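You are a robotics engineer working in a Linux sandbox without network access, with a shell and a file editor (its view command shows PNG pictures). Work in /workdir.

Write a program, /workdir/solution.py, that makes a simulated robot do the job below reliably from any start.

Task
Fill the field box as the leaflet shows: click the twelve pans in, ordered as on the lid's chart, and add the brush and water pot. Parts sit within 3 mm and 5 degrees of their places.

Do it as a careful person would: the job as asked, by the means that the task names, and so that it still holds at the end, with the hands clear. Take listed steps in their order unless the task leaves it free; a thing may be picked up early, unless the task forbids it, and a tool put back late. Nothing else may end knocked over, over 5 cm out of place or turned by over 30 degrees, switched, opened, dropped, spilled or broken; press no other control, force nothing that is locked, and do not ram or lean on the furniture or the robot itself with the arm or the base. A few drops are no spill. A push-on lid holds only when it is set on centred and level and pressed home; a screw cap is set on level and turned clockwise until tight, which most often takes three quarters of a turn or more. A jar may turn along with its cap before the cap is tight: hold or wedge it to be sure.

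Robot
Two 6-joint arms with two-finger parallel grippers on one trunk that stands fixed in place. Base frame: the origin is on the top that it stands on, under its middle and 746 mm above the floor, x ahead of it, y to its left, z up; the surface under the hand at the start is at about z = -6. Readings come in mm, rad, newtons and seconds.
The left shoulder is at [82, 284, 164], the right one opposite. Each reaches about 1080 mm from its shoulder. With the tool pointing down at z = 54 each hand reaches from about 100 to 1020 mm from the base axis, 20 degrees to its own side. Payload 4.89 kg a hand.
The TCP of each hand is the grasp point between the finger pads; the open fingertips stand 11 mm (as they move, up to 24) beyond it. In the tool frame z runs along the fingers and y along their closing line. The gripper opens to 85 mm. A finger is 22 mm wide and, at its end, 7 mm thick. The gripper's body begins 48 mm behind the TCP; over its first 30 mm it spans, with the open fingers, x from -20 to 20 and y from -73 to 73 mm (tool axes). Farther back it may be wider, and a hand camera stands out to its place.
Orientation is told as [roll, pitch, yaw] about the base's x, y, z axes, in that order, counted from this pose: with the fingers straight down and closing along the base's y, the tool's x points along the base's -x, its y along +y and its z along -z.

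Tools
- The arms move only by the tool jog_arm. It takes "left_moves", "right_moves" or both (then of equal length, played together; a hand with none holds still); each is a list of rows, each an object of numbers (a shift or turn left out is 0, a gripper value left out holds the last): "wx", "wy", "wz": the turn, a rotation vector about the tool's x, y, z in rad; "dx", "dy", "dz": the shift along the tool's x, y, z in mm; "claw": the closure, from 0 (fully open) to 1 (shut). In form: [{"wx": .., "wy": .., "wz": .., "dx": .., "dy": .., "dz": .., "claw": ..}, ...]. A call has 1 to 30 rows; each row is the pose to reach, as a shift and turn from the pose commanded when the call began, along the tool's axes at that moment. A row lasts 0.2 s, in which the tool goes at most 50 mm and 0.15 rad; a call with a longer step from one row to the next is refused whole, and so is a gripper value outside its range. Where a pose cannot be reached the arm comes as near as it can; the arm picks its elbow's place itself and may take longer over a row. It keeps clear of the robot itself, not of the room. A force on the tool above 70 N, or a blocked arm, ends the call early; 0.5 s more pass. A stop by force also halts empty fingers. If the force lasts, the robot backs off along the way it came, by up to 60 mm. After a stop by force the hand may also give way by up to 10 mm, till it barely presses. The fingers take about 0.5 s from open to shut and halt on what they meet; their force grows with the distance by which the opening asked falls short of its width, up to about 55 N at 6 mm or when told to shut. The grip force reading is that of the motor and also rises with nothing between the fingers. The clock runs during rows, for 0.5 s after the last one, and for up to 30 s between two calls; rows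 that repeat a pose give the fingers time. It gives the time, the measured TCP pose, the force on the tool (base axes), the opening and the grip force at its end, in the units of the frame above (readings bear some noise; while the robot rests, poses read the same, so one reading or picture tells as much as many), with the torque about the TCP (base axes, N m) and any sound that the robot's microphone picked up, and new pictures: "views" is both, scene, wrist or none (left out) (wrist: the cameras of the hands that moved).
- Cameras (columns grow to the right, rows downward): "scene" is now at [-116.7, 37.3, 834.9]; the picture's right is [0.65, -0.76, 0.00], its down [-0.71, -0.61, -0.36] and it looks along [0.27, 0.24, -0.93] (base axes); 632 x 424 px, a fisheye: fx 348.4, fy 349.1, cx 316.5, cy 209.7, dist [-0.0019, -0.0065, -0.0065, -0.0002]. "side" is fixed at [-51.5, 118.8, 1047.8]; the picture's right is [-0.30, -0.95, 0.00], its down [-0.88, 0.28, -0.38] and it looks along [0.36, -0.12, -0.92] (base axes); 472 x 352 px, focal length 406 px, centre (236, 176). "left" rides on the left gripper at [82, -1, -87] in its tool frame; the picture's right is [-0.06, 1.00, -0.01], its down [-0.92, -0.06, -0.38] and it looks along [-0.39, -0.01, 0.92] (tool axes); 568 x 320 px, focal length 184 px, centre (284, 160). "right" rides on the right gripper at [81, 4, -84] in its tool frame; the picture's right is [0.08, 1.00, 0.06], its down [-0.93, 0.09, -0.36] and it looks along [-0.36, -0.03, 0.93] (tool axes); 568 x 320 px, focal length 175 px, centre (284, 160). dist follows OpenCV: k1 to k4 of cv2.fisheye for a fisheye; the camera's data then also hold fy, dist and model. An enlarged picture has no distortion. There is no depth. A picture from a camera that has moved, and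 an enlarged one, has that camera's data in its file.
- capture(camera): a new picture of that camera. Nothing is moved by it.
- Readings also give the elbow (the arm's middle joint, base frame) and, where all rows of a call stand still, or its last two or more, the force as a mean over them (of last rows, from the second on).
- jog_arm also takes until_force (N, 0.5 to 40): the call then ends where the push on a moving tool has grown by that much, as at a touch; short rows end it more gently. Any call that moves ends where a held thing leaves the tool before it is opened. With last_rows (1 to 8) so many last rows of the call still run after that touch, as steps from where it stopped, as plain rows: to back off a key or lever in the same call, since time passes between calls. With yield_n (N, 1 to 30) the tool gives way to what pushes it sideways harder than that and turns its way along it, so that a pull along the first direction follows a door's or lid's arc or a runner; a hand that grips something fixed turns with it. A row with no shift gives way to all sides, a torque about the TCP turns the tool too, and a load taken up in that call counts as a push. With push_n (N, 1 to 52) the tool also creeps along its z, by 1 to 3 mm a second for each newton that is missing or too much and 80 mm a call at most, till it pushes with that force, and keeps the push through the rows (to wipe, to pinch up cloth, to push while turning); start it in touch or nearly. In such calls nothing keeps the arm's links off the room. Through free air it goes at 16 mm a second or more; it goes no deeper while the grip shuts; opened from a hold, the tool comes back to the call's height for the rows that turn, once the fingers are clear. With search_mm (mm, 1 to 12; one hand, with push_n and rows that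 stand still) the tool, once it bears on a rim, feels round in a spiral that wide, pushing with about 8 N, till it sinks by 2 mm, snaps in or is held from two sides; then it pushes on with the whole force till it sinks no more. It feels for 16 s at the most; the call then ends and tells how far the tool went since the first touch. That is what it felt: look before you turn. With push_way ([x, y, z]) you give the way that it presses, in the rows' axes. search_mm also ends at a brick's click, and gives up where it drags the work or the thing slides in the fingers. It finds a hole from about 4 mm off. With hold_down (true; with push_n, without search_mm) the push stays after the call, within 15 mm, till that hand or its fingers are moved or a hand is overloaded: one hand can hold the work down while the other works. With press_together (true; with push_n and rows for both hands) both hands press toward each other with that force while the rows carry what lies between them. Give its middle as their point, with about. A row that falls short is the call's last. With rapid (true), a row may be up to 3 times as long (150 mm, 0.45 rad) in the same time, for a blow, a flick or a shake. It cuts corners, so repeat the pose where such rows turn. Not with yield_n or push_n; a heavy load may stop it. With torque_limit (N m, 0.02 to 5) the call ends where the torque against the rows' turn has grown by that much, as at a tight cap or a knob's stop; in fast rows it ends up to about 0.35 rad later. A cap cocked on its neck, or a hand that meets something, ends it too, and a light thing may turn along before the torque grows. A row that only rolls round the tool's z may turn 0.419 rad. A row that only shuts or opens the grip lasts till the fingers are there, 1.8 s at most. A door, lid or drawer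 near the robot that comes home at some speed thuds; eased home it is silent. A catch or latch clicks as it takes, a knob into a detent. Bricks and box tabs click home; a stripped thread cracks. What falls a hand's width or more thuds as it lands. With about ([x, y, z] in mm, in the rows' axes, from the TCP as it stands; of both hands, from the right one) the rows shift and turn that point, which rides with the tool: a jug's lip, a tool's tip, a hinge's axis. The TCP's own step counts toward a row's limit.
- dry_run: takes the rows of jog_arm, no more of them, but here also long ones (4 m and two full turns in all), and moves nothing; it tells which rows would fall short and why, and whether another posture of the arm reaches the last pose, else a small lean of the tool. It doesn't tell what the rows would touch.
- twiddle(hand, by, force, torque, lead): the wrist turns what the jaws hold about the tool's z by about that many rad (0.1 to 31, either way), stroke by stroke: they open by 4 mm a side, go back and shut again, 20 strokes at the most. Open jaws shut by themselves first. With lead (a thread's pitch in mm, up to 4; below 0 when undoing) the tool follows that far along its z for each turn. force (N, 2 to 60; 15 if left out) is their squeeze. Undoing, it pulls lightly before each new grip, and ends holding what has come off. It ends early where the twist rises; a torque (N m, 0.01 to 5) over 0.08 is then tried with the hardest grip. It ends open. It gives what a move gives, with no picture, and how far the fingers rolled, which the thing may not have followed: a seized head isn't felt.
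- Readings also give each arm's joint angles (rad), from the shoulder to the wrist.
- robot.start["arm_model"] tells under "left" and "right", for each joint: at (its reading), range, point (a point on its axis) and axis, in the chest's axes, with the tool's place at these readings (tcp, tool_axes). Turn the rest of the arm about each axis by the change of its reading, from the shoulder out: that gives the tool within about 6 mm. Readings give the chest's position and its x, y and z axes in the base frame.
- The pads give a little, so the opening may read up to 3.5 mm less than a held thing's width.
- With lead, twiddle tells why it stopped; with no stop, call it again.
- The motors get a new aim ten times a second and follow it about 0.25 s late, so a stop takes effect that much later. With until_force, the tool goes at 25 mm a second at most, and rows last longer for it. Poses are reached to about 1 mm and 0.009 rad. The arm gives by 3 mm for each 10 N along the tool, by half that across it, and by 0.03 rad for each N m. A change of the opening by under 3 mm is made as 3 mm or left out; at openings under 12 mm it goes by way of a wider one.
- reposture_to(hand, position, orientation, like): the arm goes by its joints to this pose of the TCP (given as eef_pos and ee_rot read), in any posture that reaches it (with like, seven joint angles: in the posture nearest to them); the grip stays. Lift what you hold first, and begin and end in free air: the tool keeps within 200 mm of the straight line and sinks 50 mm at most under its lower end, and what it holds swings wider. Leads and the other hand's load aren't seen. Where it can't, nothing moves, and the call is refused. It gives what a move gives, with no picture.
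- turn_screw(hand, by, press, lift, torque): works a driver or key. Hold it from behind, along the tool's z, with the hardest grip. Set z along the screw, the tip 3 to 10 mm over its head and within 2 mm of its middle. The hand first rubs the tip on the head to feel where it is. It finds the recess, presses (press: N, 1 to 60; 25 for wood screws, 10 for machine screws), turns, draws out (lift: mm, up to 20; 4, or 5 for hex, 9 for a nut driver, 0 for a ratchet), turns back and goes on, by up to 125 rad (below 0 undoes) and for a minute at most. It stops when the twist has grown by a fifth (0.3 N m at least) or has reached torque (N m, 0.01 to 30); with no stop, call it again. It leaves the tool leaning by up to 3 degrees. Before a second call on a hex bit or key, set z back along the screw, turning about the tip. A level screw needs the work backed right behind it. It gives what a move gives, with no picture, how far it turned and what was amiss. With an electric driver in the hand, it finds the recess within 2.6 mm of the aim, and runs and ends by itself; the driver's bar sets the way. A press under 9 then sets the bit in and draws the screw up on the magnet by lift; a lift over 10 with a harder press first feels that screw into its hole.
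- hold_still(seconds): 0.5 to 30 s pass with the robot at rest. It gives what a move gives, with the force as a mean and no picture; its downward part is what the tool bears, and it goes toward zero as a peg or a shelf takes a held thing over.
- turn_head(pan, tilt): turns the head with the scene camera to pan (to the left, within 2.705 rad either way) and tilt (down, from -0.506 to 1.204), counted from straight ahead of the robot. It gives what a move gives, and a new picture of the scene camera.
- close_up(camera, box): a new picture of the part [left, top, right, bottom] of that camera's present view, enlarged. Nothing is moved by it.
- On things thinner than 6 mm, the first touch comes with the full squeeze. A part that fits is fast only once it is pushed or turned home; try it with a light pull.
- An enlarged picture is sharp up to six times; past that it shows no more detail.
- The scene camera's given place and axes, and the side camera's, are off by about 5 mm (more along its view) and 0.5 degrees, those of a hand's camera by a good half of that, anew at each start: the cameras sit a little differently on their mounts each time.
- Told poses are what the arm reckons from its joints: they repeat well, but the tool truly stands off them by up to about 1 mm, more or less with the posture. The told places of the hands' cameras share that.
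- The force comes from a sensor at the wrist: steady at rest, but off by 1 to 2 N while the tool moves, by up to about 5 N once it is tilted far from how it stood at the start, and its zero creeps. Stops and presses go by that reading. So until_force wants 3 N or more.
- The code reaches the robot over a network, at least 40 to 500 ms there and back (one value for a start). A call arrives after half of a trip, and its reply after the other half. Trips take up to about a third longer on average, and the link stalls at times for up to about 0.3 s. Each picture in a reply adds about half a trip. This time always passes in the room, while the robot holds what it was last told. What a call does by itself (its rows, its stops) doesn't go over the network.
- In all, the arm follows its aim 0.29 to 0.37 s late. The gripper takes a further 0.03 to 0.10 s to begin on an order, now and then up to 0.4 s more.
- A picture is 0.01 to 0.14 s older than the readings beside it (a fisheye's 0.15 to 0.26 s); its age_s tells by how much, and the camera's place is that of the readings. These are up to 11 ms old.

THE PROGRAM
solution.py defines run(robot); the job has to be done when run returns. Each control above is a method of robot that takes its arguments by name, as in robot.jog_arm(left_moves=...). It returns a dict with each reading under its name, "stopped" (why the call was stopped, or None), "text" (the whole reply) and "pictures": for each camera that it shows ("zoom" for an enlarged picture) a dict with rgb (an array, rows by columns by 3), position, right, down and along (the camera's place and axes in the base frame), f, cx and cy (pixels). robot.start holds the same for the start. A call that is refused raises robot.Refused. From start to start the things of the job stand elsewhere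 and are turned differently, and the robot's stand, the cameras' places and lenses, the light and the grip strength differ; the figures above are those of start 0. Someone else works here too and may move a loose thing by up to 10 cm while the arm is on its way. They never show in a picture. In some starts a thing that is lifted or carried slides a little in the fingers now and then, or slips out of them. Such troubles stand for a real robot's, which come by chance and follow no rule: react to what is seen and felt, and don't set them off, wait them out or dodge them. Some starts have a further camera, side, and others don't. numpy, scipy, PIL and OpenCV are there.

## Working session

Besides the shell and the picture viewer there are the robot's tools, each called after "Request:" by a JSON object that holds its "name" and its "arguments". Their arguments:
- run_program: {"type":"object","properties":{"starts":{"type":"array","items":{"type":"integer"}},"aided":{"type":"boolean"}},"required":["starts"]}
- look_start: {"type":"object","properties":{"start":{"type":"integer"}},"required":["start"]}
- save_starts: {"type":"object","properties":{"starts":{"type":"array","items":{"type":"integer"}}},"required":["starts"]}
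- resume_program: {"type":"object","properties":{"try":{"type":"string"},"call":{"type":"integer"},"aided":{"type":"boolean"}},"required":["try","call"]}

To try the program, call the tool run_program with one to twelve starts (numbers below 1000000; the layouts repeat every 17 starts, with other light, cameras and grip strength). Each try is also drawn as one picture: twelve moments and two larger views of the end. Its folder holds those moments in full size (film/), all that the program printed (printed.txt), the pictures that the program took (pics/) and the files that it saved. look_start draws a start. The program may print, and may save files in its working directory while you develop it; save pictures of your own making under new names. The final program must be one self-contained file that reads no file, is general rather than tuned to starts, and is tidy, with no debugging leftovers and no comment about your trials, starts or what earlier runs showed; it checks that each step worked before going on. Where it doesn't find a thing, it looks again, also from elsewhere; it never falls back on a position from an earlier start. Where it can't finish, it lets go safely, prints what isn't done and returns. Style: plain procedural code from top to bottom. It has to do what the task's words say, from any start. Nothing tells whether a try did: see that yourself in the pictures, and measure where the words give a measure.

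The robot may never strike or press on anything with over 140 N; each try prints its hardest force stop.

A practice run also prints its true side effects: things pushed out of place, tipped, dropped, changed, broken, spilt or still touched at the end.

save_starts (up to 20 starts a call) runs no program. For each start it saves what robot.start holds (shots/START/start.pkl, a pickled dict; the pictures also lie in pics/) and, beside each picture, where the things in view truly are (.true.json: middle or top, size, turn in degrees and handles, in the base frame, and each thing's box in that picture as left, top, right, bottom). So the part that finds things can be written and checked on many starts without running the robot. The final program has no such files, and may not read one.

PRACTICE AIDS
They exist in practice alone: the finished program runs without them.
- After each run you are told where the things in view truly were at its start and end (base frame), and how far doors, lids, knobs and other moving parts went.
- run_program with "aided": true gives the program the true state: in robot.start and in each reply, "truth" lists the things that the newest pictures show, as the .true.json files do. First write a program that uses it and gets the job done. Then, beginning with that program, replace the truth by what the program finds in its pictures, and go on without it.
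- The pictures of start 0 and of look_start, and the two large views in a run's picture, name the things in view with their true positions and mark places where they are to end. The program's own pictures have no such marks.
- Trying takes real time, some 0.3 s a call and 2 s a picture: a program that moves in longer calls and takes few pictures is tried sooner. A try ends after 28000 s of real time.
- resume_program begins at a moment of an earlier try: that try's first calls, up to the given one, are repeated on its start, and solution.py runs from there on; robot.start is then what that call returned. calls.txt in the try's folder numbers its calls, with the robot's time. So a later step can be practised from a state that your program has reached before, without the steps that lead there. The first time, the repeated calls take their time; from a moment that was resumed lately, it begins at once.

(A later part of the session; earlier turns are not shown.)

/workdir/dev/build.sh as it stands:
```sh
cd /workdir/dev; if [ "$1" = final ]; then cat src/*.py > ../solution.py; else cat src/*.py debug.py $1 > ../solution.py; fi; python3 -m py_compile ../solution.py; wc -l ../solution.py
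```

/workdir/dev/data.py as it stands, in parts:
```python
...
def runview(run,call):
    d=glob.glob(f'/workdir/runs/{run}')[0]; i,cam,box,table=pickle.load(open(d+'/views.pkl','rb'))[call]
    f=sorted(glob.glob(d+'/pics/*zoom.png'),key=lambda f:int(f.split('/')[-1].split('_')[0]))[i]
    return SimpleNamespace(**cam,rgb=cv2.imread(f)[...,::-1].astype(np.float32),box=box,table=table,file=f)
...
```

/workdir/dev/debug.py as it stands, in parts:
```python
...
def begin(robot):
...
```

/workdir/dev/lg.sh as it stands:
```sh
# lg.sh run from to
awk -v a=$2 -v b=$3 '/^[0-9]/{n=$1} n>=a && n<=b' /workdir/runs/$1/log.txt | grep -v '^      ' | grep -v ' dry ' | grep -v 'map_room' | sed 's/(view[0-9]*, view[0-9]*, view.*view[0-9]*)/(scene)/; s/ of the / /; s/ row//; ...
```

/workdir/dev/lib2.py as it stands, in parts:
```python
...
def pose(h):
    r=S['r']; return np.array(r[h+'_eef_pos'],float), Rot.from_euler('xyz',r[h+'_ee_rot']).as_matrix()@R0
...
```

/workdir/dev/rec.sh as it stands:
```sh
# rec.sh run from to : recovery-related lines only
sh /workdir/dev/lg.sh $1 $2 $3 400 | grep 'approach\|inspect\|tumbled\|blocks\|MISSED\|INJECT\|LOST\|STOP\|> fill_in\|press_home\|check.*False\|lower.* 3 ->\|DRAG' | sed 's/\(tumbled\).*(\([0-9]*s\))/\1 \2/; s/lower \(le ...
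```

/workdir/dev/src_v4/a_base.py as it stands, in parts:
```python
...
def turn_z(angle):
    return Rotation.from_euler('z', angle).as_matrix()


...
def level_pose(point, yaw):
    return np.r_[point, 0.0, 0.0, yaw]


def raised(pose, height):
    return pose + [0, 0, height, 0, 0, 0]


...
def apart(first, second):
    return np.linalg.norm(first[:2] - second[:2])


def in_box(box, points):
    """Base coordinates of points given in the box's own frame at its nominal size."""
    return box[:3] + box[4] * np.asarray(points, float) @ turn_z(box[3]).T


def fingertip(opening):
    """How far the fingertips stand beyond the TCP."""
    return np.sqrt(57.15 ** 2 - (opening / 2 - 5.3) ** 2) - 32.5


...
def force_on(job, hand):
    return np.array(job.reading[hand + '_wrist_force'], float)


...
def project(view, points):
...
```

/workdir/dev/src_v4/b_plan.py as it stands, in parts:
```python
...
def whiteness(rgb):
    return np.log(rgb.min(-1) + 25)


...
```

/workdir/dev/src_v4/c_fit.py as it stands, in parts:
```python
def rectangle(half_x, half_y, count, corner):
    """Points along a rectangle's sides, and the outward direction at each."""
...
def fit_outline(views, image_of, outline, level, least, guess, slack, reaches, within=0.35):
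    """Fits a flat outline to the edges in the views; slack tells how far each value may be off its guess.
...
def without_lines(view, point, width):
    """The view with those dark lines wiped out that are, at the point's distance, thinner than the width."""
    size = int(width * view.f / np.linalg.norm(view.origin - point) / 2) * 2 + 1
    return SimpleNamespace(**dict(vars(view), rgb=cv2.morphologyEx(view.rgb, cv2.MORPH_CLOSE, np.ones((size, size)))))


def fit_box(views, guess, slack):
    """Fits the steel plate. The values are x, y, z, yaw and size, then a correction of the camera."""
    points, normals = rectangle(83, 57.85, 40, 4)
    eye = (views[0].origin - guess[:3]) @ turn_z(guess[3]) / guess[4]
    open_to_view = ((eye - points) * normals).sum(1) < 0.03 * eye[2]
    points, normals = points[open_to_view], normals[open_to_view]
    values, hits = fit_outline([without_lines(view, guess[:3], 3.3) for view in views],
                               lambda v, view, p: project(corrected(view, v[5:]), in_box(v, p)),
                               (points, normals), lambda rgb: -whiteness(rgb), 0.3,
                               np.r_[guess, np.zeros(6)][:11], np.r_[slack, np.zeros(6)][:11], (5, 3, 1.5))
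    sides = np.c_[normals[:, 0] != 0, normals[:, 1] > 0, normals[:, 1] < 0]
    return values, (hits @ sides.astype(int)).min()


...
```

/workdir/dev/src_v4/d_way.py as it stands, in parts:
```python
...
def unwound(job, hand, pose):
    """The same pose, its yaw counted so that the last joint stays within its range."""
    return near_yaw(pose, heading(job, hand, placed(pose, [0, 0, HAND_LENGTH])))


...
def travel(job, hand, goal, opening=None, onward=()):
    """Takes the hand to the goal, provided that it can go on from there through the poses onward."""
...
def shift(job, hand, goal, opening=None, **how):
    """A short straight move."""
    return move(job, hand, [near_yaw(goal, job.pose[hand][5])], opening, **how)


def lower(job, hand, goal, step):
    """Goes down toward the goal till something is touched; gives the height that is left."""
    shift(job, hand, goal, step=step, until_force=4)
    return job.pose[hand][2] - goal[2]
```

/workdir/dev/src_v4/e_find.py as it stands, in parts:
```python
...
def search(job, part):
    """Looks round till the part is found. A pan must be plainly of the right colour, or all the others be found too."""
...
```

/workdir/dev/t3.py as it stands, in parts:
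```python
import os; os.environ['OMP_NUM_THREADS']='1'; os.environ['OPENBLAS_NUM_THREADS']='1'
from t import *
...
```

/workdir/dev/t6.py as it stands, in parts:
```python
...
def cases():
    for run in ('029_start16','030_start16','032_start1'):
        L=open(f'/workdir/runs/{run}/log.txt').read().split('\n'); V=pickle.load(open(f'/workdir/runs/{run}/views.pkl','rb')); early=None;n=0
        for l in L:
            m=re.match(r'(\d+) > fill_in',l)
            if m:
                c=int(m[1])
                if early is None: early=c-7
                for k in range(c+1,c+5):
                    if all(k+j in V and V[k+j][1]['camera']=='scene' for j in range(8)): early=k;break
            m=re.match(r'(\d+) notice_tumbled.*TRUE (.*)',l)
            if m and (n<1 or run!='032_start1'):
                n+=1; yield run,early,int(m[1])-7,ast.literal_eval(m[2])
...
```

View /workdir/dev/a.png

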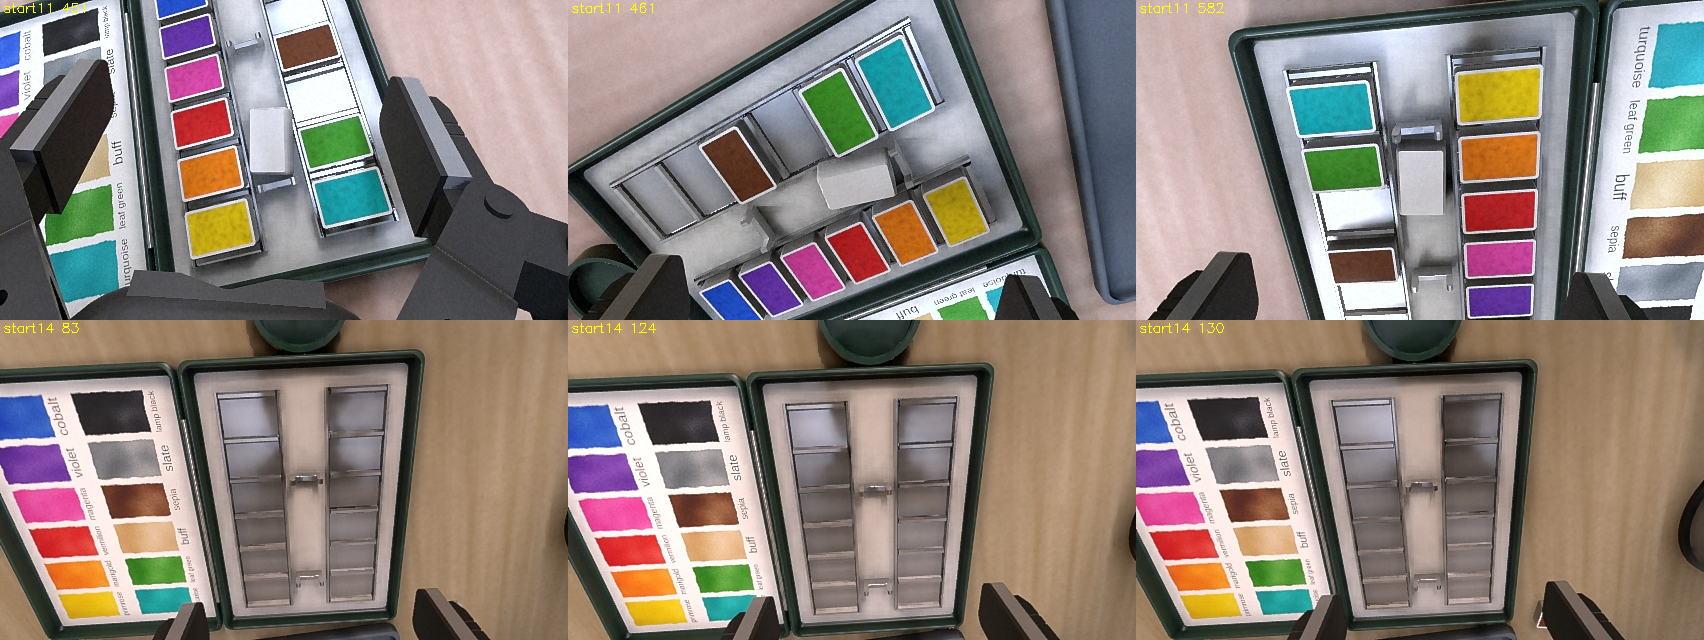

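```bash
cd /workdir/dev; sh lg.sh 034_start14 80 104 130; cat > t4.py <<'E'
from data import *
ims=[]
for c,g in ((83,[236.7,-37.9,2.5,-1.682,1.06]),(124,[234.4,-34.9,-3.8,-1.682,1.12]),(130,[236.4,-34.9,-3.8,-1.682,1.12])):
    v=runview('034_start14',c); g=np.array(g)
    r=fit_box([v],g,[9,9,0,0.1,0.05]); print(r)
    points, normals = rectangle(83, 57.85, 40, 4)
    eye = (v.origin - g[:3]) @ turn_z(g[3]) / g[4]; print(eye)
    vals,h=fit_outline([without_lines(v,g[:3],3.3)],lambda v,view,p: project(view,in_box(v,p)),(points,normals),lambda rgb:-whiteness(rgb),0.3,r[0][:5],[1,1,0,.01,.01],(1.5,)); print(h.reshape(4,-1).sum(1))
E
python3 t4.py
cat > x_t.py <<'E'

def run(robot):
    job = begin(robot)
    job.box = np.array([295.4, -58.6, -3.8, -1.539, 1.001]); job.table = -9.8; job.busy = hand = 'right'
    job.pose[hand] = unwound(job, hand, job.pose[hand])
    def where():
        job.robot.capture(camera=hand); print('   pan', _T['buff paint pan']['centre'], _T['buff paint pan']['yaw'], 'box', _T['field box']['centre'])
    where()
    for push, d, yaw in ((4, -7, 0), (8, -7, 0), (3, 7, 1.57), (6, -7, 1.57)):
        c = _T['buff paint pan']['centre']
        top = level_pose([c[0], c[1], 6.2 + fingertip(0)], yaw)
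        travel(job, hand, raised(top, 20), 3)
        print(lower(job, hand, raised(top, -6), 1.2))
        shift(job, hand, job.pose[hand] + level_pose([0, d, 0], 0), step=1.5, push_n=push)
        print(push, d, job.pose[hand], force_on(job, hand), job.reading['stopped'])
        shift(job, hand, raised(job.pose[hand], 55)); where()
E
sh build.sh x_t.py
```

```text
83 follow_box (view83) 0 (0.88, 0.94, 1.00, 1.06, 1.12) -> True [236.7 -37.9 2.5 -1.682 1.060] 
86 follow_box (view86) -> True [234.7 -37.9 2.5 -1.682 1.060] 
89 follow_box (view89) 0 (0.88, 0.94, 1.00, 1.06, 1.12) -> True [234.7 -37.9 2.5 -1.682 1.060] 
92 follow_box (view92) -> True [234.7 -37.9 2.5 -1.682 1.060] 
95 follow_box (view95) 0 (0.88, 0.94, 1.00, 1.06, 1.12) -> True [234.7 -37.9 2.5 -1.682 1.060] 
98 follow_box (view98) -> True [234.7 -37.9 2.5 -1.682 1.060] 
101 follow_box (view101) 0 (0.88, 0.94, 1.00, 1.06, 1.12) -> True [234.7 -37.9 2.5 -1.682 1.060] 
104 follow_box (view104) -> True [234.7 -37.9 2.5 -1.682 1.060] 
104 sight_box right 3.14 100 85 -> None [234.7 -37.9 2.5 -1.682 1.060] (5.6s)
104 calibrate right -> False [234.7 -37.9 2.5 -1.682 1.060]None (7.2s)
(array([236.26, -38.2 ,   2.5 ,  -1.68,   1.08,   0.  ,   0.  ,   0.  ,   0.  ,   0.  ,   0.  ]), np.int64(0))
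[ 74.48   9.65 173.11]
[40 40  0 40]
(array([235.91, -34.85,  -3.8 ,  -1.68,   1.11,   0.  ,   0.  ,   0.  ,   0.  ,   0.  ,   0.  ]), np.int64(0))
[ 78.72  12.65 163.3 ]
[40 39  0 40]
(array([237.39, -36.78,  -3.8 ,  -1.68,   1.09,   0.  ,   0.  ,   0.  ,   0.  ,   0.  ,   0.  ]), np.int64(40))
[ 76.29  -0.91 163.66]
[40 40 40 10]
1491 ../solution.py
```

Request:
{"name": "resume_program", "arguments": {"try": "034_start11", "call": 582, "aided": true}}

```text
start 11: the program ran to its end; ended at 938 s after 27 calls; force stops 2, the hardest at 70 N; side effects: none; picture: runs/035_start11/film.png
truly, at the start (base frame, mm): field box middle [296.0, -84.0, 1.0], turned -88.0 degrees; travel brush middle [280.0, 295.0, -3.0], turned 178.0 degrees; steel water pot middle [42.0, -159.0, 8.0], turned -167.0 degrees; primrose paint pan middle [345.0, -501.0, -4.0], turned 97.0 degrees; marigold paint pan middle [279.0, 147.0, 2.0], turned 1.0 degrees; vermilion paint pan middle [392.0, -286.0, 2.0], turned 156.0 degrees; magenta paint pan middle [384.0, -338.0, 2.0], turned 28.0 degrees; violet paint pan middle [291.0, -313.0, 2.0], turned -1.0 degrees; cobalt paint pan middle [347.0, -271.0, 2.0], turned 65.0 degrees; turquoise paint pan middle [212.0, 187.0, 2.0], turned 159.0 degrees; leaf green paint pan middle [342.0, 112.0, 2.0], turned 135.0 degrees; buff paint pan middle [440.0, -182.0, -4.0], turned 84.0 degrees; sepia paint pan middle [171.0, -181.0, -4.0], turned 90.0 degrees; slate paint pan middle [360.0, 213.0, 2.0], turned -107.0 degrees; lamp black paint pan middle [457.0, 81.0, -4.0], turned -170.0 degrees; field box leaflet middle [594.0, -100.0, 123.0], turned -93.0 degrees
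truly, at the end (base frame, mm): field box middle [296.0, -84.0, 1.0], turned -88.0 degrees; travel brush middle [280.0, 295.0, -3.0], turned 178.0 degrees; steel water pot middle [42.0, -159.0, 8.0], turned -167.0 degrees; primrose paint pan middle [323.0, 2.0, 2.0], turned -88.0 degrees; marigold paint pan middle [324.0, -22.0, 2.0], turned -88.0 degrees; vermilion paint pan middle [325.0, -46.0, 2.0], turned 92.0 degrees; magenta paint pan middle [326.0, -69.0, 2.0], turned 92.0 degrees; violet paint pan middle [327.0, -93.0, 2.0], turned 92.0 degrees; cobalt paint pan middle [327.0, -117.0, 2.0], turned 92.0 degrees; turquoise paint pan middle [263.0, -1.0, 2.0], turned 92.0 degrees; leaf green paint pan middle [264.0, -24.0, 2.0], turned 92.0 degrees; buff paint pan middle [295.0, -32.0, 1.0], turned -2.0 degrees; sepia paint pan middle [265.0, -71.0, 2.0], turned -88.0 degrees; slate paint pan middle [360.0, 213.0, 2.0], turned -107.0 degrees; lamp black paint pan middle [457.0, 81.0, -4.0], turned -170.0 degrees; field box lid middle [424.0, -54.0, -6.0], turned to 180.0 degrees (shut 0.0, open 180.0)
truly, parts that move: field box lid turns from 0 (shut) to 180 (open) degrees: 180 at the start, 180 to 180 on the way, 180 at the end
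   pan [294.0, -32.0, 1.0] -2.0 box [296.0, -84.0, 1.0]
5.8962874673365455
4 -7 [294.1 -38.7  30.4  -0.    0.   -0. ] [-5.   0.4 13. ] None
   pan [294.0, -33.0, 1.0] -2.0 box [296.0, -84.0, 1.0]
6.296287467336544
8 -7 [293.8 -40.1  30.4   0.    0.   -0. ] [-0.9  0.9  0.4] stopped in row 8 (right hand): the force on the tool passed its limit at 70 N (the readings are from after the stop); the commanded pose is now the measured one
   pan [295.0, -33.0, 1.0] -2.0 box [296.0, -84.0, 1.0]
5.796287467336544
3 7 [294.8  -25.6   30.4    0.     0.     1.57] [-0.8  0.9  0.9] None
   pan [294.0, -31.0, 1.0] -2.0 box [296.0, -84.0, 1.0]
5.796287467336544
6 -7 [293.9  -38.2   30.5    0.     0.     1.57] [-1.   0.8 -0.1] None
   pan [295.0, -32.0, 1.0] -2.0 box [296.0, -84.0, 1.0]
```

```bash
cd /workdir/dev; cat > t4.py <<'E'
import os; os.environ['OMP_NUM_THREADS']='1'; os.environ['OPENBLAS_NUM_THREADS']='1'
from data import *
import data,inspect
src=open('src/c_fit.py').read(); body=re.search(r'^def fit_box.*?(?=\n\n\n)',src,flags=re.S|re.M)[0]
F={}
for n,(lv,least) in dict(old=('-whiteness(rgb)',0.3),l80=('-whiteness(rgb + 55)',0.18),l150=('-whiteness(rgb + 125)',0.12)).items():
    g=dict(vars(data)); exec(body.replace('-whiteness(rgb), 0.3',f'{lv}, {least}'),g); F[n]=g['fit_box']
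rng=np.random.default_rng(0); R={n:[] for n in F}
for d in sorted(glob.glob('/workdir/runs/03[234]_*'))[int(sys.argv[1])::2]:
    run=d.split('/')[-1]; L=re.findall(r'sight_box .*-> view(\d+) \[(.*?)\]',open(d+'/log.txt').read())[::2]
    r={n:[] for n in F}
    for c,b in L:
        v=runview(run,int(c)); b=np.array(b.split(),float); g=b+rng.uniform(-1,1,5)*[3,3,0,0.02,0]
        for n in F:
            val,h=F[n]([v],g,[9,9,0.3,0.1,0]); r[n].append((h,apart(val,b)))
    print(run,*[f"{n}: bad {(np.array(r[n])[:,0]<20).sum()} wrong {((np.array(r[n])[:,0]>=10)&(np.array(r[n])[:,1]>0.6)).sum()} d {np.median(np.array(r[n])[:,1]):.2f} |" for n in F],len(L),flush=True)
E
python3 t4.py 0 > o1 & python3 t4.py 1 > o2; wait; cat o1 o2
```

```text
032_start1 old: bad 0 wrong 0 d 0.03 | l80: bad 0 wrong 0 d 0.02 | l150: bad 0 wrong 0 d 0.03 | 19
033_start3 old: bad 0 wrong 0 d 0.04 | l80: bad 0 wrong 0 d 0.05 | l150: bad 0 wrong 0 d 0.05 | 19
033_start5 old: bad 0 wrong 0 d 0.04 | l80: bad 0 wrong 0 d 0.05 | l150: bad 0 wrong 0 d 0.06 | 19
033_start8 old: bad 0 wrong 0 d 0.04 | l80: bad 0 wrong 0 d 0.06 | l150: bad 0 wrong 0 d 0.08 | 19
034_start12 old: bad 0 wrong 0 d 0.04 | l80: bad 0 wrong 0 d 0.04 | l150: bad 0 wrong 0 d 0.04 | 19
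034_start14 old: bad 0 wrong 0 d 0.04 | l80: bad 0 wrong 0 d 0.04 | l150: bad 0 wrong 0 d 0.05 | 22
034_start16 old: bad 0 wrong 0 d 0.03 | l80: bad 0 wrong 0 d 0.03 | l150: bad 0 wrong 0 d 0.03 | 19
033_start10 old: bad 0 wrong 0 d 0.04 | l80: bad 0 wrong 0 d 0.05 | l150: bad 0 wrong 0 d 0.05 | 19
033_start4 old: bad 0 wrong 0 d 0.04 | l80: bad 0 wrong 0 d 0.05 | l150: bad 0 wrong 0 d 0.05 | 19
033_start7 old: bad 0 wrong 0 d 0.04 | l80: bad 0 wrong 0 d 0.04 | l150: bad 0 wrong 0 d 0.04 | 19
034_start11 old: bad 0 wrong 0 d 0.04 | l80: bad 0 wrong 0 d 0.05 | l150: bad 0 wrong 0 d 0.05 | 14
034_start13 old: bad 0 wrong 0 d 0.03 | l80: bad 0 wrong 0 d 0.04 | l150: bad 0 wrong 0 d 0.05 | 20
034_start15 old: bad 0 wrong 0 d 0.03 | l80: bad 0 wrong 0 d 0.03 | l150: bad 0 wrong 0 d 0.03 | 19
```

```bash
cd /workdir; sh dev/lg.sh 034_start13 240 275 120 | grep 'jog\|sight\|held\|press\|fit' | head -30; echo; sh dev/lg.sh 034_start13 355 400 120 | grep 'jog\|sight\|held\|press\|LOST\|inspect' | head -30
```

```text
246 sight_box right 3.14 79.74 -> view246 [244.5 7.8 4.3 -1.603 0.966] 
247 fit pan (view247) moved [-0.9 -0.5 1.7 -0.002 0.013 -0.002] q 1.00 ERR vermil [-0.1 -1.2 1.1] 0 tilt 0
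247 measure_held -> True [-1.2 -0.4 -17.4 0.005 0.008 -0.003] 
249 jog right [273.0, 19.3, 47.7] [0.5, -0.5, -0.3] 29.3 
250 jog right [273.8, 19.0, 36.5] [0.6, -0.8, 0.5] 29.3 touch
251 jog right [273.7, 18.9, 36.5] [0.6, -0.7, 0.3] 29.3 
252 jog right [273.8, 19.0, 36.4] [0.0, -1.5, 5.5] 29.3 
253 jog right [273.9, 19.0, 36.3] [-1.3, -2.8, 10.8] 29.3 
254 jog right [273.9, 18.9, 36.3] [0.4, -4.1, 15.8] 29.3 
255 jog right [273.9, 18.9, 36.5] [0.2, -0.5, 0.8] 29.3 
255 press_home pan 3 back [273.6 19.3 32.3 -0.005 -0.008 1.541] -> False 
259 sight_box right 3.14 78.03 -> view259 [244.6 8.0 4.3 -1.602 0.966] 
260 fit pan (view260) moved [0.2 -0.0 -2.0 -0 -0.003 -0.001] q 1.00 ERR vermil [0.0 -1.2 0.9] -1 tilt 0
260 measure_held -> True [-0.9 -0.4 -19.4 0.005 0.004 -0.004] 
262 jog right [273.1, 19.9, 50.8] [0.3, -0.4, -0.5] 29.3 
263 jog right [274.0, 19.4, 36.6] [0.0, -0.6, 0.2] 29.3 touch
264 jog right [274.0, 19.4, 36.6] [0.0, -0.6, 0.1] 29.3 
265 jog right [274.1, 19.5, 36.5] [-0.6, -1.5, 5.1] 29.3 
266 jog right [274.1, 19.4, 36.4] [0.9, 0.3, 8.8] 29.3 
267 jog right [274.3, 19.6, 36.3] [-2.3, -3.0, 15.8] 29.3 
268 jog right [273.7, 19.0, 35.5] [-1.6, -2.4, 18.1] 29.3 SNAP 
269 jog right [273.7, 19.0, 35.5] [0.4, 0.2, 0.4] 29.3 
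269 press_home pan 3 back [273.7 19.3 34.3 -0.005 -0.004 1.543] -> True 
274 sight_box right 3.14 100 85 -> view274 [244.6 8.2 4.3 -1.601 0.966] 
275 fit pan (view275) moved [0.1 -0.1 0.3 0.011 0.002 -0.009] q 1.00 ERR vermil [0.1 -0.4 0.2] -0 tilt 0

358 inspect pan[270.9 -273.2 15.3 0 0 0.714]#6:0.07/0.35 ERR turquo [-0.1 -0.2 0.3] -0 tilt 0 
367 sight_box right 3.13 79.82 -> view367 [244.5 7.7 4.3 -1.602 0.966] 
368 measure_held -> True [-4.9 -0.5 -18.1 0.001 -0.003 -0.003] 
370 jog right [217.1, 69.9, 49.4] [0.0, -0.2, -0.9] 26.2 STOP stopped in 4 (right hand): the held thing left the tool; t
370 press_home pan 1 front [216.8 70.6 33.0 -0.001 0.003 1.542] -> False 
371 LOST pan [217.1 69.9 88.4 -0.002 0.003 1.539] from [270.9 -273.2 15.3 0 0 0.714] boxXY [-61.3 -29.4 84.1]
389 inspect pan[217.0 65.8 16.3 0 0 1.546]#6:0.06/0.35 ERR turquo [0.0 0.8 0.2] 1 tilt 0 
398 sight_box left 0.00 79.96 -> view398 [244.7 8.2 4.5 -1.593 0.965] 
399 measure_held -> True [2.8 0.3 -17.6 -0.002 0.003 3.136] 
```

```bash
cd /workdir; sh dev/rec.sh 034_start12 820 1010 110 | awk '/fill_in brush/{p=1} p' | head -32; sh dev/lg.sh 034_start12 855 857 130; echo; sh dev/rec.sh 034_start16 420 480 110; echo; sh dev/rec.sh 034_start14 620 900 110 | grep -v ' lower\|press'
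```

```text
826 > fill_in brush
845 I brush[327.7 248.4 5.5 0 -0.035 1.250] E[-0.3 0.7 0.2] 1 tilt 3 
847 a left w11 1.25 l0 s0 sp 10 True 
849 lower 329.9 255.3 > -0.17 
859 lower 268.0 159.6 > 14.72 
869 I brush[259.8 161.5 2.4 0 -0.008 0.010] E[0.1 -0.3 -0.4] 1 tilt 26 
871 a left w11 0.01 l0 s45 sp 10 False 
873 lower 304.6 161.9 > 0.26 
879 lower 254.5 159.8 > 12.59 
889 I brush[299.3 159.5 2.0 0 0.003 3.152] E[-1.0 -0.7 -1.1] 1 tilt 26 
891 a left w11 -3.13 l0 s45 sp 10 False 
893 lower 254.2 159.0 > -0.23 
897 jog left [299.8, 193.1, 78.0] [-0.5, -0.6, -0.3] 6.9 STOP stopped in 10 (left hand): the held thing left t
897 LOST brush [299.8 193.1 78.0 0.004 0 -1.998] from [299.3 159.5 2.0 0 0.003 3.152] boxXY [-192.4 79.2 81.5]
915 I brush[305.6 198.5 2.7 0 -0.002 3.981] E[-0.3 -0.9 -0.3] 1 tilt 49 
917 a left w11 0.84 l0 s0 sp 10 True 
919 lower 300.3 192.6 > 0.61 
929 press True 
936 > fill_in water pot
992 I pot[277.6 -452.5 24.7 0 0 0] E[0.6 0.5 2.8] 7 tilt 0 
855 sight_box left -0.00 83.84 -> view855 [247.4 -8.3 -3.5 -1.435 0.955] 
856 fit brush (view856) moved [-0.7 -0.5 -0.3 0 0.006 0.017] q 0.00 ERR travel [-0.3 0.7 1.1] 1 tilt 2
856 measure_held -> False [-8.1 0.5 -21.7 0.007 0.002 0.002] 
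856 > set_down brush

428 I pan[285.3 292.0 13.2 0 0 2.129]#10:0.01/0.31 E[0.3 -0.0 -0.2] -0 tilt 0 
430 a left w31 -1.01 l0 s0 sp 10 True 
432 lower 287.5 288.6 > 5.22 
434 MISSED
443 I pan[285.3 292.5 12.3 0 0 2.127]#10:0.03/0.33 E[0.3 0.5 -1.1] -0 tilt 0 
445 a left w31 2.13 l0 s0 sp 10 True 
447 lower 283.1 295.9 > 6.55 
449 MISSED
457 I pan[285.2 292.0 13.4 0 0 2.128]#10:0.03/0.33 E[0.2 0.0 -0.1] -0 tilt 0 
459 a left w20 0.56 l0 s0 sp 10 False 
461 lower 285.2 292.0 > -0.30 
466 lower 359.6 240.1 > 12.63 
476 I pan[360.2 239.7 12.1 0 0 -0.008]#10:0.02/0.31 E[0.2 -0.3 -1.4] -0 tilt 0 
478 a left w31 -0.01 l0 s0 sp 10 True 
480 lower 364.2 239.7 > -0.12 

637 I brush[197.0 252.1 16.1 0 -0.005 2.564] E[-0.7 -0.4 -0.8] -0 tilt 0 
674 a left w12 -0.58 l0.35 s0 sp 10 False 
691 I brush[320.8 179.9 9.0 0 -0.006 3.142] E[-0.4 -0.1 0.1] 0 tilt 0 
693 a left w12 0.00 l0.35 s45 sp 10 False 
713 I brush[321.0 178.9 8.7 0 -0.002 3.144] E[-0.2 -0.2 -0.3] 0 tilt 0 
715 a left w12 0.00 l0.35 s0 sp 10 False 
733 I brush[280.1 179.7 9.8 0 -0.012 0.004] E[-0.7 -0.2 1.0] 0 tilt 0 
766 a left w12 -3.14 l-0.35 s45 sp 10 False 
783 I brush[278.6 180.2 9.1 0 -0.006 0.008] E[-0.2 0.3 0.2] -1 tilt 0 
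816 a left w12 -3.13 l-0.7 s45 sp 10 False 
836 I brush[342.0 -199.1 2.5 0 -0.008 -0.006] E[1.2 0.8 -0.4] -0 tilt 0 
838 a right w12 -0.01 l0 s0 sp 10 True 
857 > fill_in water pot
865 I pot[55.0 -161.6 32.7 0 0 0] E[0.0 1.4 1.4] 177 tilt 0 
867 a right w44 1.57 l0 s0 sp 10 True 
```

```bash
cd /workdir/dev; wc -l src/*.py; cat src/a_base.py src/b_plan.py
```

```text
  225 src/a_base.py
  136 src/b_plan.py
  185 src/c_fit.py
   77 src/c_tumbled.py
  124 src/d_way.py
  243 src/e_find.py
  370 src/f_job.py
 1360 total
"""Fills a watercolour field box: twelve pans as on the lid's chart, then the brush, then the water pot.

Lengths are in mm. A pose is [x, y, z, roll, pitch, yaw] in the base frame. The box is [x, y, z, yaw, size]:
the middle of its steel plate, with x toward the pot's ring and y toward the lid, and a factor on all nominal sizes.
"""
from collections import namedtuple
from itertools import product
from types import SimpleNamespace

import cv2
import numpy as np
from scipy.ndimage import distance_transform_edt
from scipy.optimize import linear_sum_assignment
from scipy.spatial.distance import cdist
from scipy.spatial.transform import Rotation

SIDE = {'left': 1, 'right': -1}
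TOOL_DOWN = np.diag([-1.0, 1.0, -1.0])
NOWHERE = np.full((1, 3), 1e6)

UPPER_ARM, FOREARM, HAND_LENGTH, WRIST_BACK, WRIST_ASIDE = 425, 392, 242, 100, 134
WIDE = 85
HOVER = 55
SQUEEZE = 3.2
TRAY_RIM = 14
LEANS = (0, 0.35, -0.35, 0.7, -0.7)
SIZES = (0.88, 0.94, 1.0, 1.06, 1.12)

# Next to the brush's cradles the fingers hold a pan off centre; in this order they overhang only empty seats.
SEATS = [(row, column) for row in (1, -1) for column in (0, 1, 3, 2, 4, 5)]
OFF_CENTRE = (-4, 4, 0, -4, 4, 0)
CRADLES = (-47.3, 23.7)
HANDLE_HALF, HANDLE_RADIUS = 56.2, 5.5

# A thing's pose is that of its top; the brush's is that of its handle's middle, with x toward the bristles.
# A pan that has tumbled shows its back, a flank or an end, and is rolled on about its y till the paint is up.
Shape = namedtuple('Shape', 'ends width height grip_depth turns slides')
SHAPES = {
    'pan': Shape((-9.5, 9.5), 30, 10.4, 5.2, 4, (0, 5, -5)),
    'brush': Shape((-56.2, 96.6), 11.4, 5.7, 3, 2, (0, 45, -45)),
    'pot': Shape((-21, 21), 42, 32.6, 14, 8, (0,)),
    'back': Shape((-9.5, 9.5), 30, 10.4, 6.5, 4, (0, 5, -5, 11, -11)),
    'flank': Shape((-5.2, 5.2), 30, 19, 7.5, 4, (0, 5, -5, 10, -10)),
    'end': Shape((-5.2, 5.2), 19, 30, 10, 4, (0, 5, -5)),
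}
UPRIGHT = ('pan', 'brush', 'pot')
ROLLED = {'back': 'flank', 'flank': 'back', 'end': 'back'}
ROLL = 1.3


def turn_z(angle):
    return Rotation.from_euler('z', angle).as_matrix()


def wrap(angle, period=2 * np.pi):
    return (angle + period / 2) % period - period / 2


def tool_axes(pose):
    return Rotation.from_euler('xyz', pose[3:]).as_matrix() @ TOOL_DOWN


def turn_of(pose):
    return Rotation.from_euler('xyz', pose[3:6])


def level_pose(point, yaw):
    return np.r_[point, 0.0, 0.0, yaw]


def raised(pose, height):
    return pose + [0, 0, height, 0, 0, 0]


def placed(pose, points):
    return pose[:3] + np.asarray(points, float) @ turn_of(pose).as_matrix().T


def chained(pose, step):
    return np.r_[placed(pose, step[:3]), (turn_of(pose) * turn_of(step)).as_euler('xyz')]


def inverse(pose):
    back = turn_of(pose).inv()
    return np.r_[-back.apply(pose[:3]), back.as_euler('xyz')]


def apart(first, second):
    return np.linalg.norm(first[:2] - second[:2])


def in_box(box, points):
    """Base coordinates of points given in the box's own frame at its nominal size."""
    return box[:3] + box[4] * np.asarray(points, float) @ turn_z(box[3]).T


def fingertip(opening):
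    """How far the fingertips stand beyond the TCP."""
    return np.sqrt(57.15 ** 2 - (opening / 2 - 5.3) ** 2) - 32.5


def near_yaw(pose, yaw):
    return np.r_[pose[:5], yaw + wrap(pose[5] - yaw)]


def read_pose(job, hand):
    return np.r_[job.reading[hand + '_eef_pos'], job.reading[hand + '_ee_rot']]


def force_on(job, hand):
    return np.array(job.reading[hand + '_wrist_force'], float)


def width_of(job, hand):
    return job.reading[hand + '_width']


def split_way(start, goals, shift, turn):
    poses = []
    for goal in goals:
        change = goal - start
        count = int(max(np.linalg.norm(change[:3]) / shift, np.linalg.norm(change[3:]) / turn)) + 1
        poses += [start + change * (i + 1) / count for i in range(count)]
        start = goal
    return poses


def as_rows(start, poses, opening=None):
    axes = tool_axes(start)
    rows, last = [], np.zeros(3)
    for pose in poses:
        turn = Rotation.from_matrix(axes.T @ tool_axes(pose)).as_rotvec()
        long_way = turn * (1 - 2 * np.pi / (np.linalg.norm(turn) + 1e-9))
        last = long_way if np.linalg.norm(long_way - last) < np.linalg.norm(turn - last) else turn
        rows.append(dict(zip(('dx', 'dy', 'dz', 'wx', 'wy', 'wz'), np.r_[(pose - start)[:3] @ axes, last].tolist())))
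        if opening is not None:
            rows[-1]['claw'] = float(np.clip(1 - opening / WIDE, 0, 1))
    return rows


def move(job, hand, goals, opening=None, step=40, settle=3, **limits):
    """Moves the hand through the goals; tells whether it got to the last one."""
    start = job.pose[hand]
    poses = split_way(start, goals, step, 0.135) + [goals[-1]] * settle
    for first in range(0, len(poses), 22):
        batch = poses[first:first + 22]
        job.reading = job.robot.jog_arm(**{hand + '_moves': as_rows(start, batch, opening)}, **limits)
        job.heard += str(job.reading.get('heard', ''))
        start = batch[-1]
        job.pose[hand] = near_yaw(read_pose(job, hand), start[5])
        miss = abs(job.pose[hand] - start)
        if job.reading['stopped'] or miss[:3].max() > 15 or miss[3:].max() > 0.06:
            return False
    return True


def in_reach(job, hand, goals):
    rows = as_rows(job.pose[hand], split_way(job.pose[hand], goals, 400, 1.2), WIDE)
    return 'fall short' not in job.robot.dry_run(**{hand + '_moves': rows})['text']


def as_view(picture):
    return SimpleNamespace(
        rgb=picture['rgb'].astype(np.float32), origin=np.array(picture['position'], float), f=picture['f'],
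        axes=np.array([picture['right'], picture['down'], picture['along']], float).T,
        centre=np.array([picture['cx'], picture['cy']]), fisheye=picture.get('model') == 'fisheye')


def project(view, points):
    local = (np.asarray(points, float) - view.origin) @ view.axes
    flat = local[..., :2] / np.maximum(local[..., 2:], 1.0)
    if view.fisheye:
        radius = np.linalg.norm(flat, axis=-1, keepdims=True) + 1e-9
        flat = flat * np.arctan(radius) / radius
    return view.centre + view.f * flat


def rays(view, pixels):
    return np.concatenate([(pixels - view.centre) / view.f, np.ones(pixels.shape[:-1] + (1,))], -1) @ view.axes.T


def on_level(view, pixels, height):
    ray = rays(view, pixels)
    return view.origin + ray * (height - view.origin[2]) / ray[..., 2:]


def corrected(view, fix):
    return SimpleNamespace(**dict(vars(view), origin=view.origin + view.axes @ fix[:3],
                                  axes=view.axes @ Rotation.from_rotvec(fix[3:]).as_matrix()))


def sample(image, pixels):
    pixels = np.clip(pixels - 0.5, -9, 9999).astype(np.float32)
    return cv2.remap(image, pixels[..., 0], pixels[..., 1], cv2.INTER_LINEAR, borderValue=(np.nan,) * 3)


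def square(centre, half):
    return centre + half * np.array([[1, 1, 0], [1, -1, 0], [-1, 1, 0], [-1, -1, 0]])


def circle(radius, count=64):
    angles = np.arange(count) * 2 * np.pi / count
    return radius * np.c_[np.cos(angles), np.sin(angles), np.zeros(count)]


def lens(job, camera):
    """The camera as it stands now, without a new picture."""
    view = job.lens[camera]
    if camera not in SIDE:
        return view
    pose = job.pose[camera]
    axes = tool_axes(pose)
    return SimpleNamespace(**dict(vars(view), origin=pose[:3] + axes @ view.origin, axes=axes @ view.axes))


def look(job, camera, points):
    """An enlarged picture that takes in the points."""
    whole = lens(job, camera)
    pixels = project(whole, points)
    size = np.array(whole.rgb.shape[1::-1])
    low = np.clip(pixels.min(0), 0, size - 30)
    high = np.clip(pixels.max(0), low + 30, size)
    view = as_view(job.robot.close_up(camera=camera, box=[int(v) for v in (*low, *high)])['pictures']['zoom'])
    view.camera = camera
    return corrected(view, job.fix.get(camera, np.zeros(6)))


def plan_of(views, centre, half, grain):
    """The views as one picture from straight above, true to scale at the centre's height."""
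    corner = centre - np.r_[half, 0]
    x, y = np.meshgrid(np.arange(0, 2 * half[0], grain), np.arange(0, 2 * half[1], grain))
    points = corner + np.stack([x, y, 0 * x], -1)
    rgb = np.zeros(points.shape, np.float32)
    inset = np.ones(x.shape)
    for view in views:
        pixels = project(view, points)
        margin = np.minimum(pixels, view.rgb.shape[1::-1] - pixels).min(-1)
        blur = 0.35 * grain * view.f / np.linalg.norm(centre - view.origin)
        better = margin > inset
        rgb[better] = sample(cv2.GaussianBlur(view.rgb, (0, 0), blur), pixels)[better]
        inset[better] = margin[better]
    seen = inset > 1
    nearest = distance_transform_edt(~seen, return_distances=False, return_indices=True)
    return SimpleNamespace(rgb=rgb[tuple(nearest)], points=points, seen=seen, grain=grain)


def scan(plan, image, angles, score):
    """Scores every place of the plan at every angle; gives the best score and its angle for each place.

    score gets mean(x, y, length, width), the image's mean over that rectangle of the turned frame.
    """
    size = int(np.hypot(*image.shape)) + 2
    best, best_angle = np.full(image.shape, -np.inf, np.float32), np.zeros(image.shape)
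    for angle in angles:
        turn = turn_z(angle)[:2, :2]
        shift = np.array(image.shape[::-1]) / 2 - turn @ [size / 2, size / 2]
        turned = cv2.warpAffine(image, np.c_[turn, shift], (size, size), borderMode=cv2.BORDER_REPLICATE,
                                flags=cv2.INTER_LINEAR | cv2.WARP_INVERSE_MAP)
        blurred = {}

        def mean(x, y, length, width):
            kernel = tuple(int(side / plan.grain / 2) * 2 + 1 for side in (length, width))
            if kernel not in blurred:
                blurred[kernel] = cv2.blur(turned, kernel)
            return cv2.warpAffine(blurred[kernel], np.c_[turn, shift - turn @ [x, y] / plan.grain],
                                  image.shape[::-1], borderMode=cv2.BORDER_REPLICATE)

        value = score(mean)
        best_angle[value > best] = angle
        best = np.maximum(best, value)
    return np.where(plan.seen, best, -np.inf), best_angle


def peaks(plan, scores, angles, least, spacing, most):
    scores, found = scores.copy(), []
    while len(found) < most and scores.max() > least:
        row, column = np.unravel_index(scores.argmax(), scores.shape)
        found.append((plan.points[row, column].copy(), angles[row, column], scores[row, column]))
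        cv2.circle(scores, (int(column), int(row)), int(spacing / plan.grain), least, -1)
    return found


def whiteness(rgb):
    return np.log(rgb.min(-1) + 25)


def redness(rgb):
    return np.log((rgb[..., 0] + 8) / (rgb[..., 1] + 8))


def spot_box(views, centre, half, angles, scales):
    """The box is a pale plate and a pale chart, each in a dark frame, with a dark ring at one end."""
    plan = plan_of(views, centre, half, 2.0)
    image = np.log(plan.rgb.max(-1) + 25)
    found = []
    for s in scales:
        def score(mean):
            steps = [mean(0, s * inner, 140, 2) - mean(0, s * outer, 140, 2)
                     for inner, outer in ((-53, -61), (53, 61), (182, 190))]
            steps += [mean(s * side * 79, s * y, 2, 90) - mean(s * side * 86, s * y, 2, 90)
                      for side in (1, -1) for y in (0, 128)]
            steps.append(mean(0, 0, 120, 14) - mean(s * 117, 0, 30, 30))
            return np.minimum(steps, 0.8).mean(0)
        found += [(*peak, s) for peak in peaks(plan, *scan(plan, image, angles, score), 0.35, 50, 1)]
    return max(found, key=lambda peak: peak[2], default=None)


def spot_leaflet(views, table):
    """The leaflet's foot is a pale margin between its dark edge and its printed border."""
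    plan = plan_of(views, np.array([500, 0, table]), (220, 500), 1.5)

    def margin(mean, y, width):
        pale = mean(5, y, 1, width)
        return np.minimum(pale - mean(-0.5, y, 1, width), 0.3) + 4 * np.minimum(pale - mean(9.5, y, 1, width), 0.06)

    def score(mean):
        along = sum(margin(mean, y, 70) for y in range(-175, 176, 70))
        ends = sum(margin(mean, side * 195, 24) - abs(margin(mean, side * 224, 24)) for side in (1, -1))
        return (along + ends) / 8
    angles = np.radians(np.arange(-30, 30, 0.5))
    return peaks(plan, *scan(plan, whiteness(plan.rgb), angles, score), 0.2, 30, 1)


def spot_table_edge(views, table, side):
    plan = plan_of(views, np.array([520, side * 630, table]), (200, 170), 2.0)

    def score(mean):
        return np.min([abs(mean(x, 4, 90, 2) - mean(x, -4, 90, 2)) for x in (-135, -45, 45, 135)], 0)
    plan.seen &= abs(plan.points[..., 0] - 520) < 2
    return peaks(plan, *scan(plan, np.log(plan.rgb[..., 0] + 25), np.radians(np.arange(-20, 20)), score), 0.12, 20, 1)


def spot_pans(plan, s):
    def score(mean):
        steps = [mean(side * 8.95 * s, 0, 1, 21) - mean(side * 6.2 * s, 0, 1, 21) for side in (1, -1)]
        steps += [mean(0, side * 14.45 * s, 11, 1) - mean(0, side * 11.7 * s, 11, 1) for side in (1, -1)]
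        return np.min(steps, 0)
    return peaks(plan, *scan(plan, whiteness(plan.rgb), np.radians(np.arange(0, 180, 6)), score), 0.08, 14, 200)


def spot_brush(plan, s):
    def score(mean):
        return np.min([mean(x * s, 0, 20, 5) - np.maximum(mean(x * s, 9, 20, 2), mean(x * s, -9, 20, 2))
                       for x in (-45, -15, 15, 45)], 0)
    return peaks(plan, *scan(plan, redness(plan.rgb), np.radians(np.arange(0, 180, 3)), score), 0.4, 60, 3)


def spot_pots(plans, s):
    """The pot's rim is two circles of edges, whichever side of them is the brighter."""
    grain = plans[0].grain
    span = np.arange(-int(24 / grain), int(24 / grain) + 1) * grain
    offset = span + 1j * span[:, None]
    ring = sum(np.exp(-((abs(offset) - radius * s) / 0.7) ** 2) for radius in (18.3, 20.8))
    kernel = ring / ring.sum() * np.exp(2j * np.angle(offset))
    scores = []
    for plan in plans:
        image = cv2.GaussianBlur(np.log(plan.rgb + 25), (0, 0), 0.7)
        slope = cv2.Sobel(image, -1, 1, 0) + 1j * cv2.Sobel(image, -1, 0, 1)
        edge = (slope ** 2).sum(-1) / ((abs(slope) ** 2).sum(-1) + 0.05)
        scores.append(sum(cv2.filter2D(share(edge).copy(), -1, share(kernel).copy()) for share in (np.real, np.imag)))
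    return peaks(plans[0], np.min(scores, 0), 0 * scores[0], 0.5, 35, 3)
```

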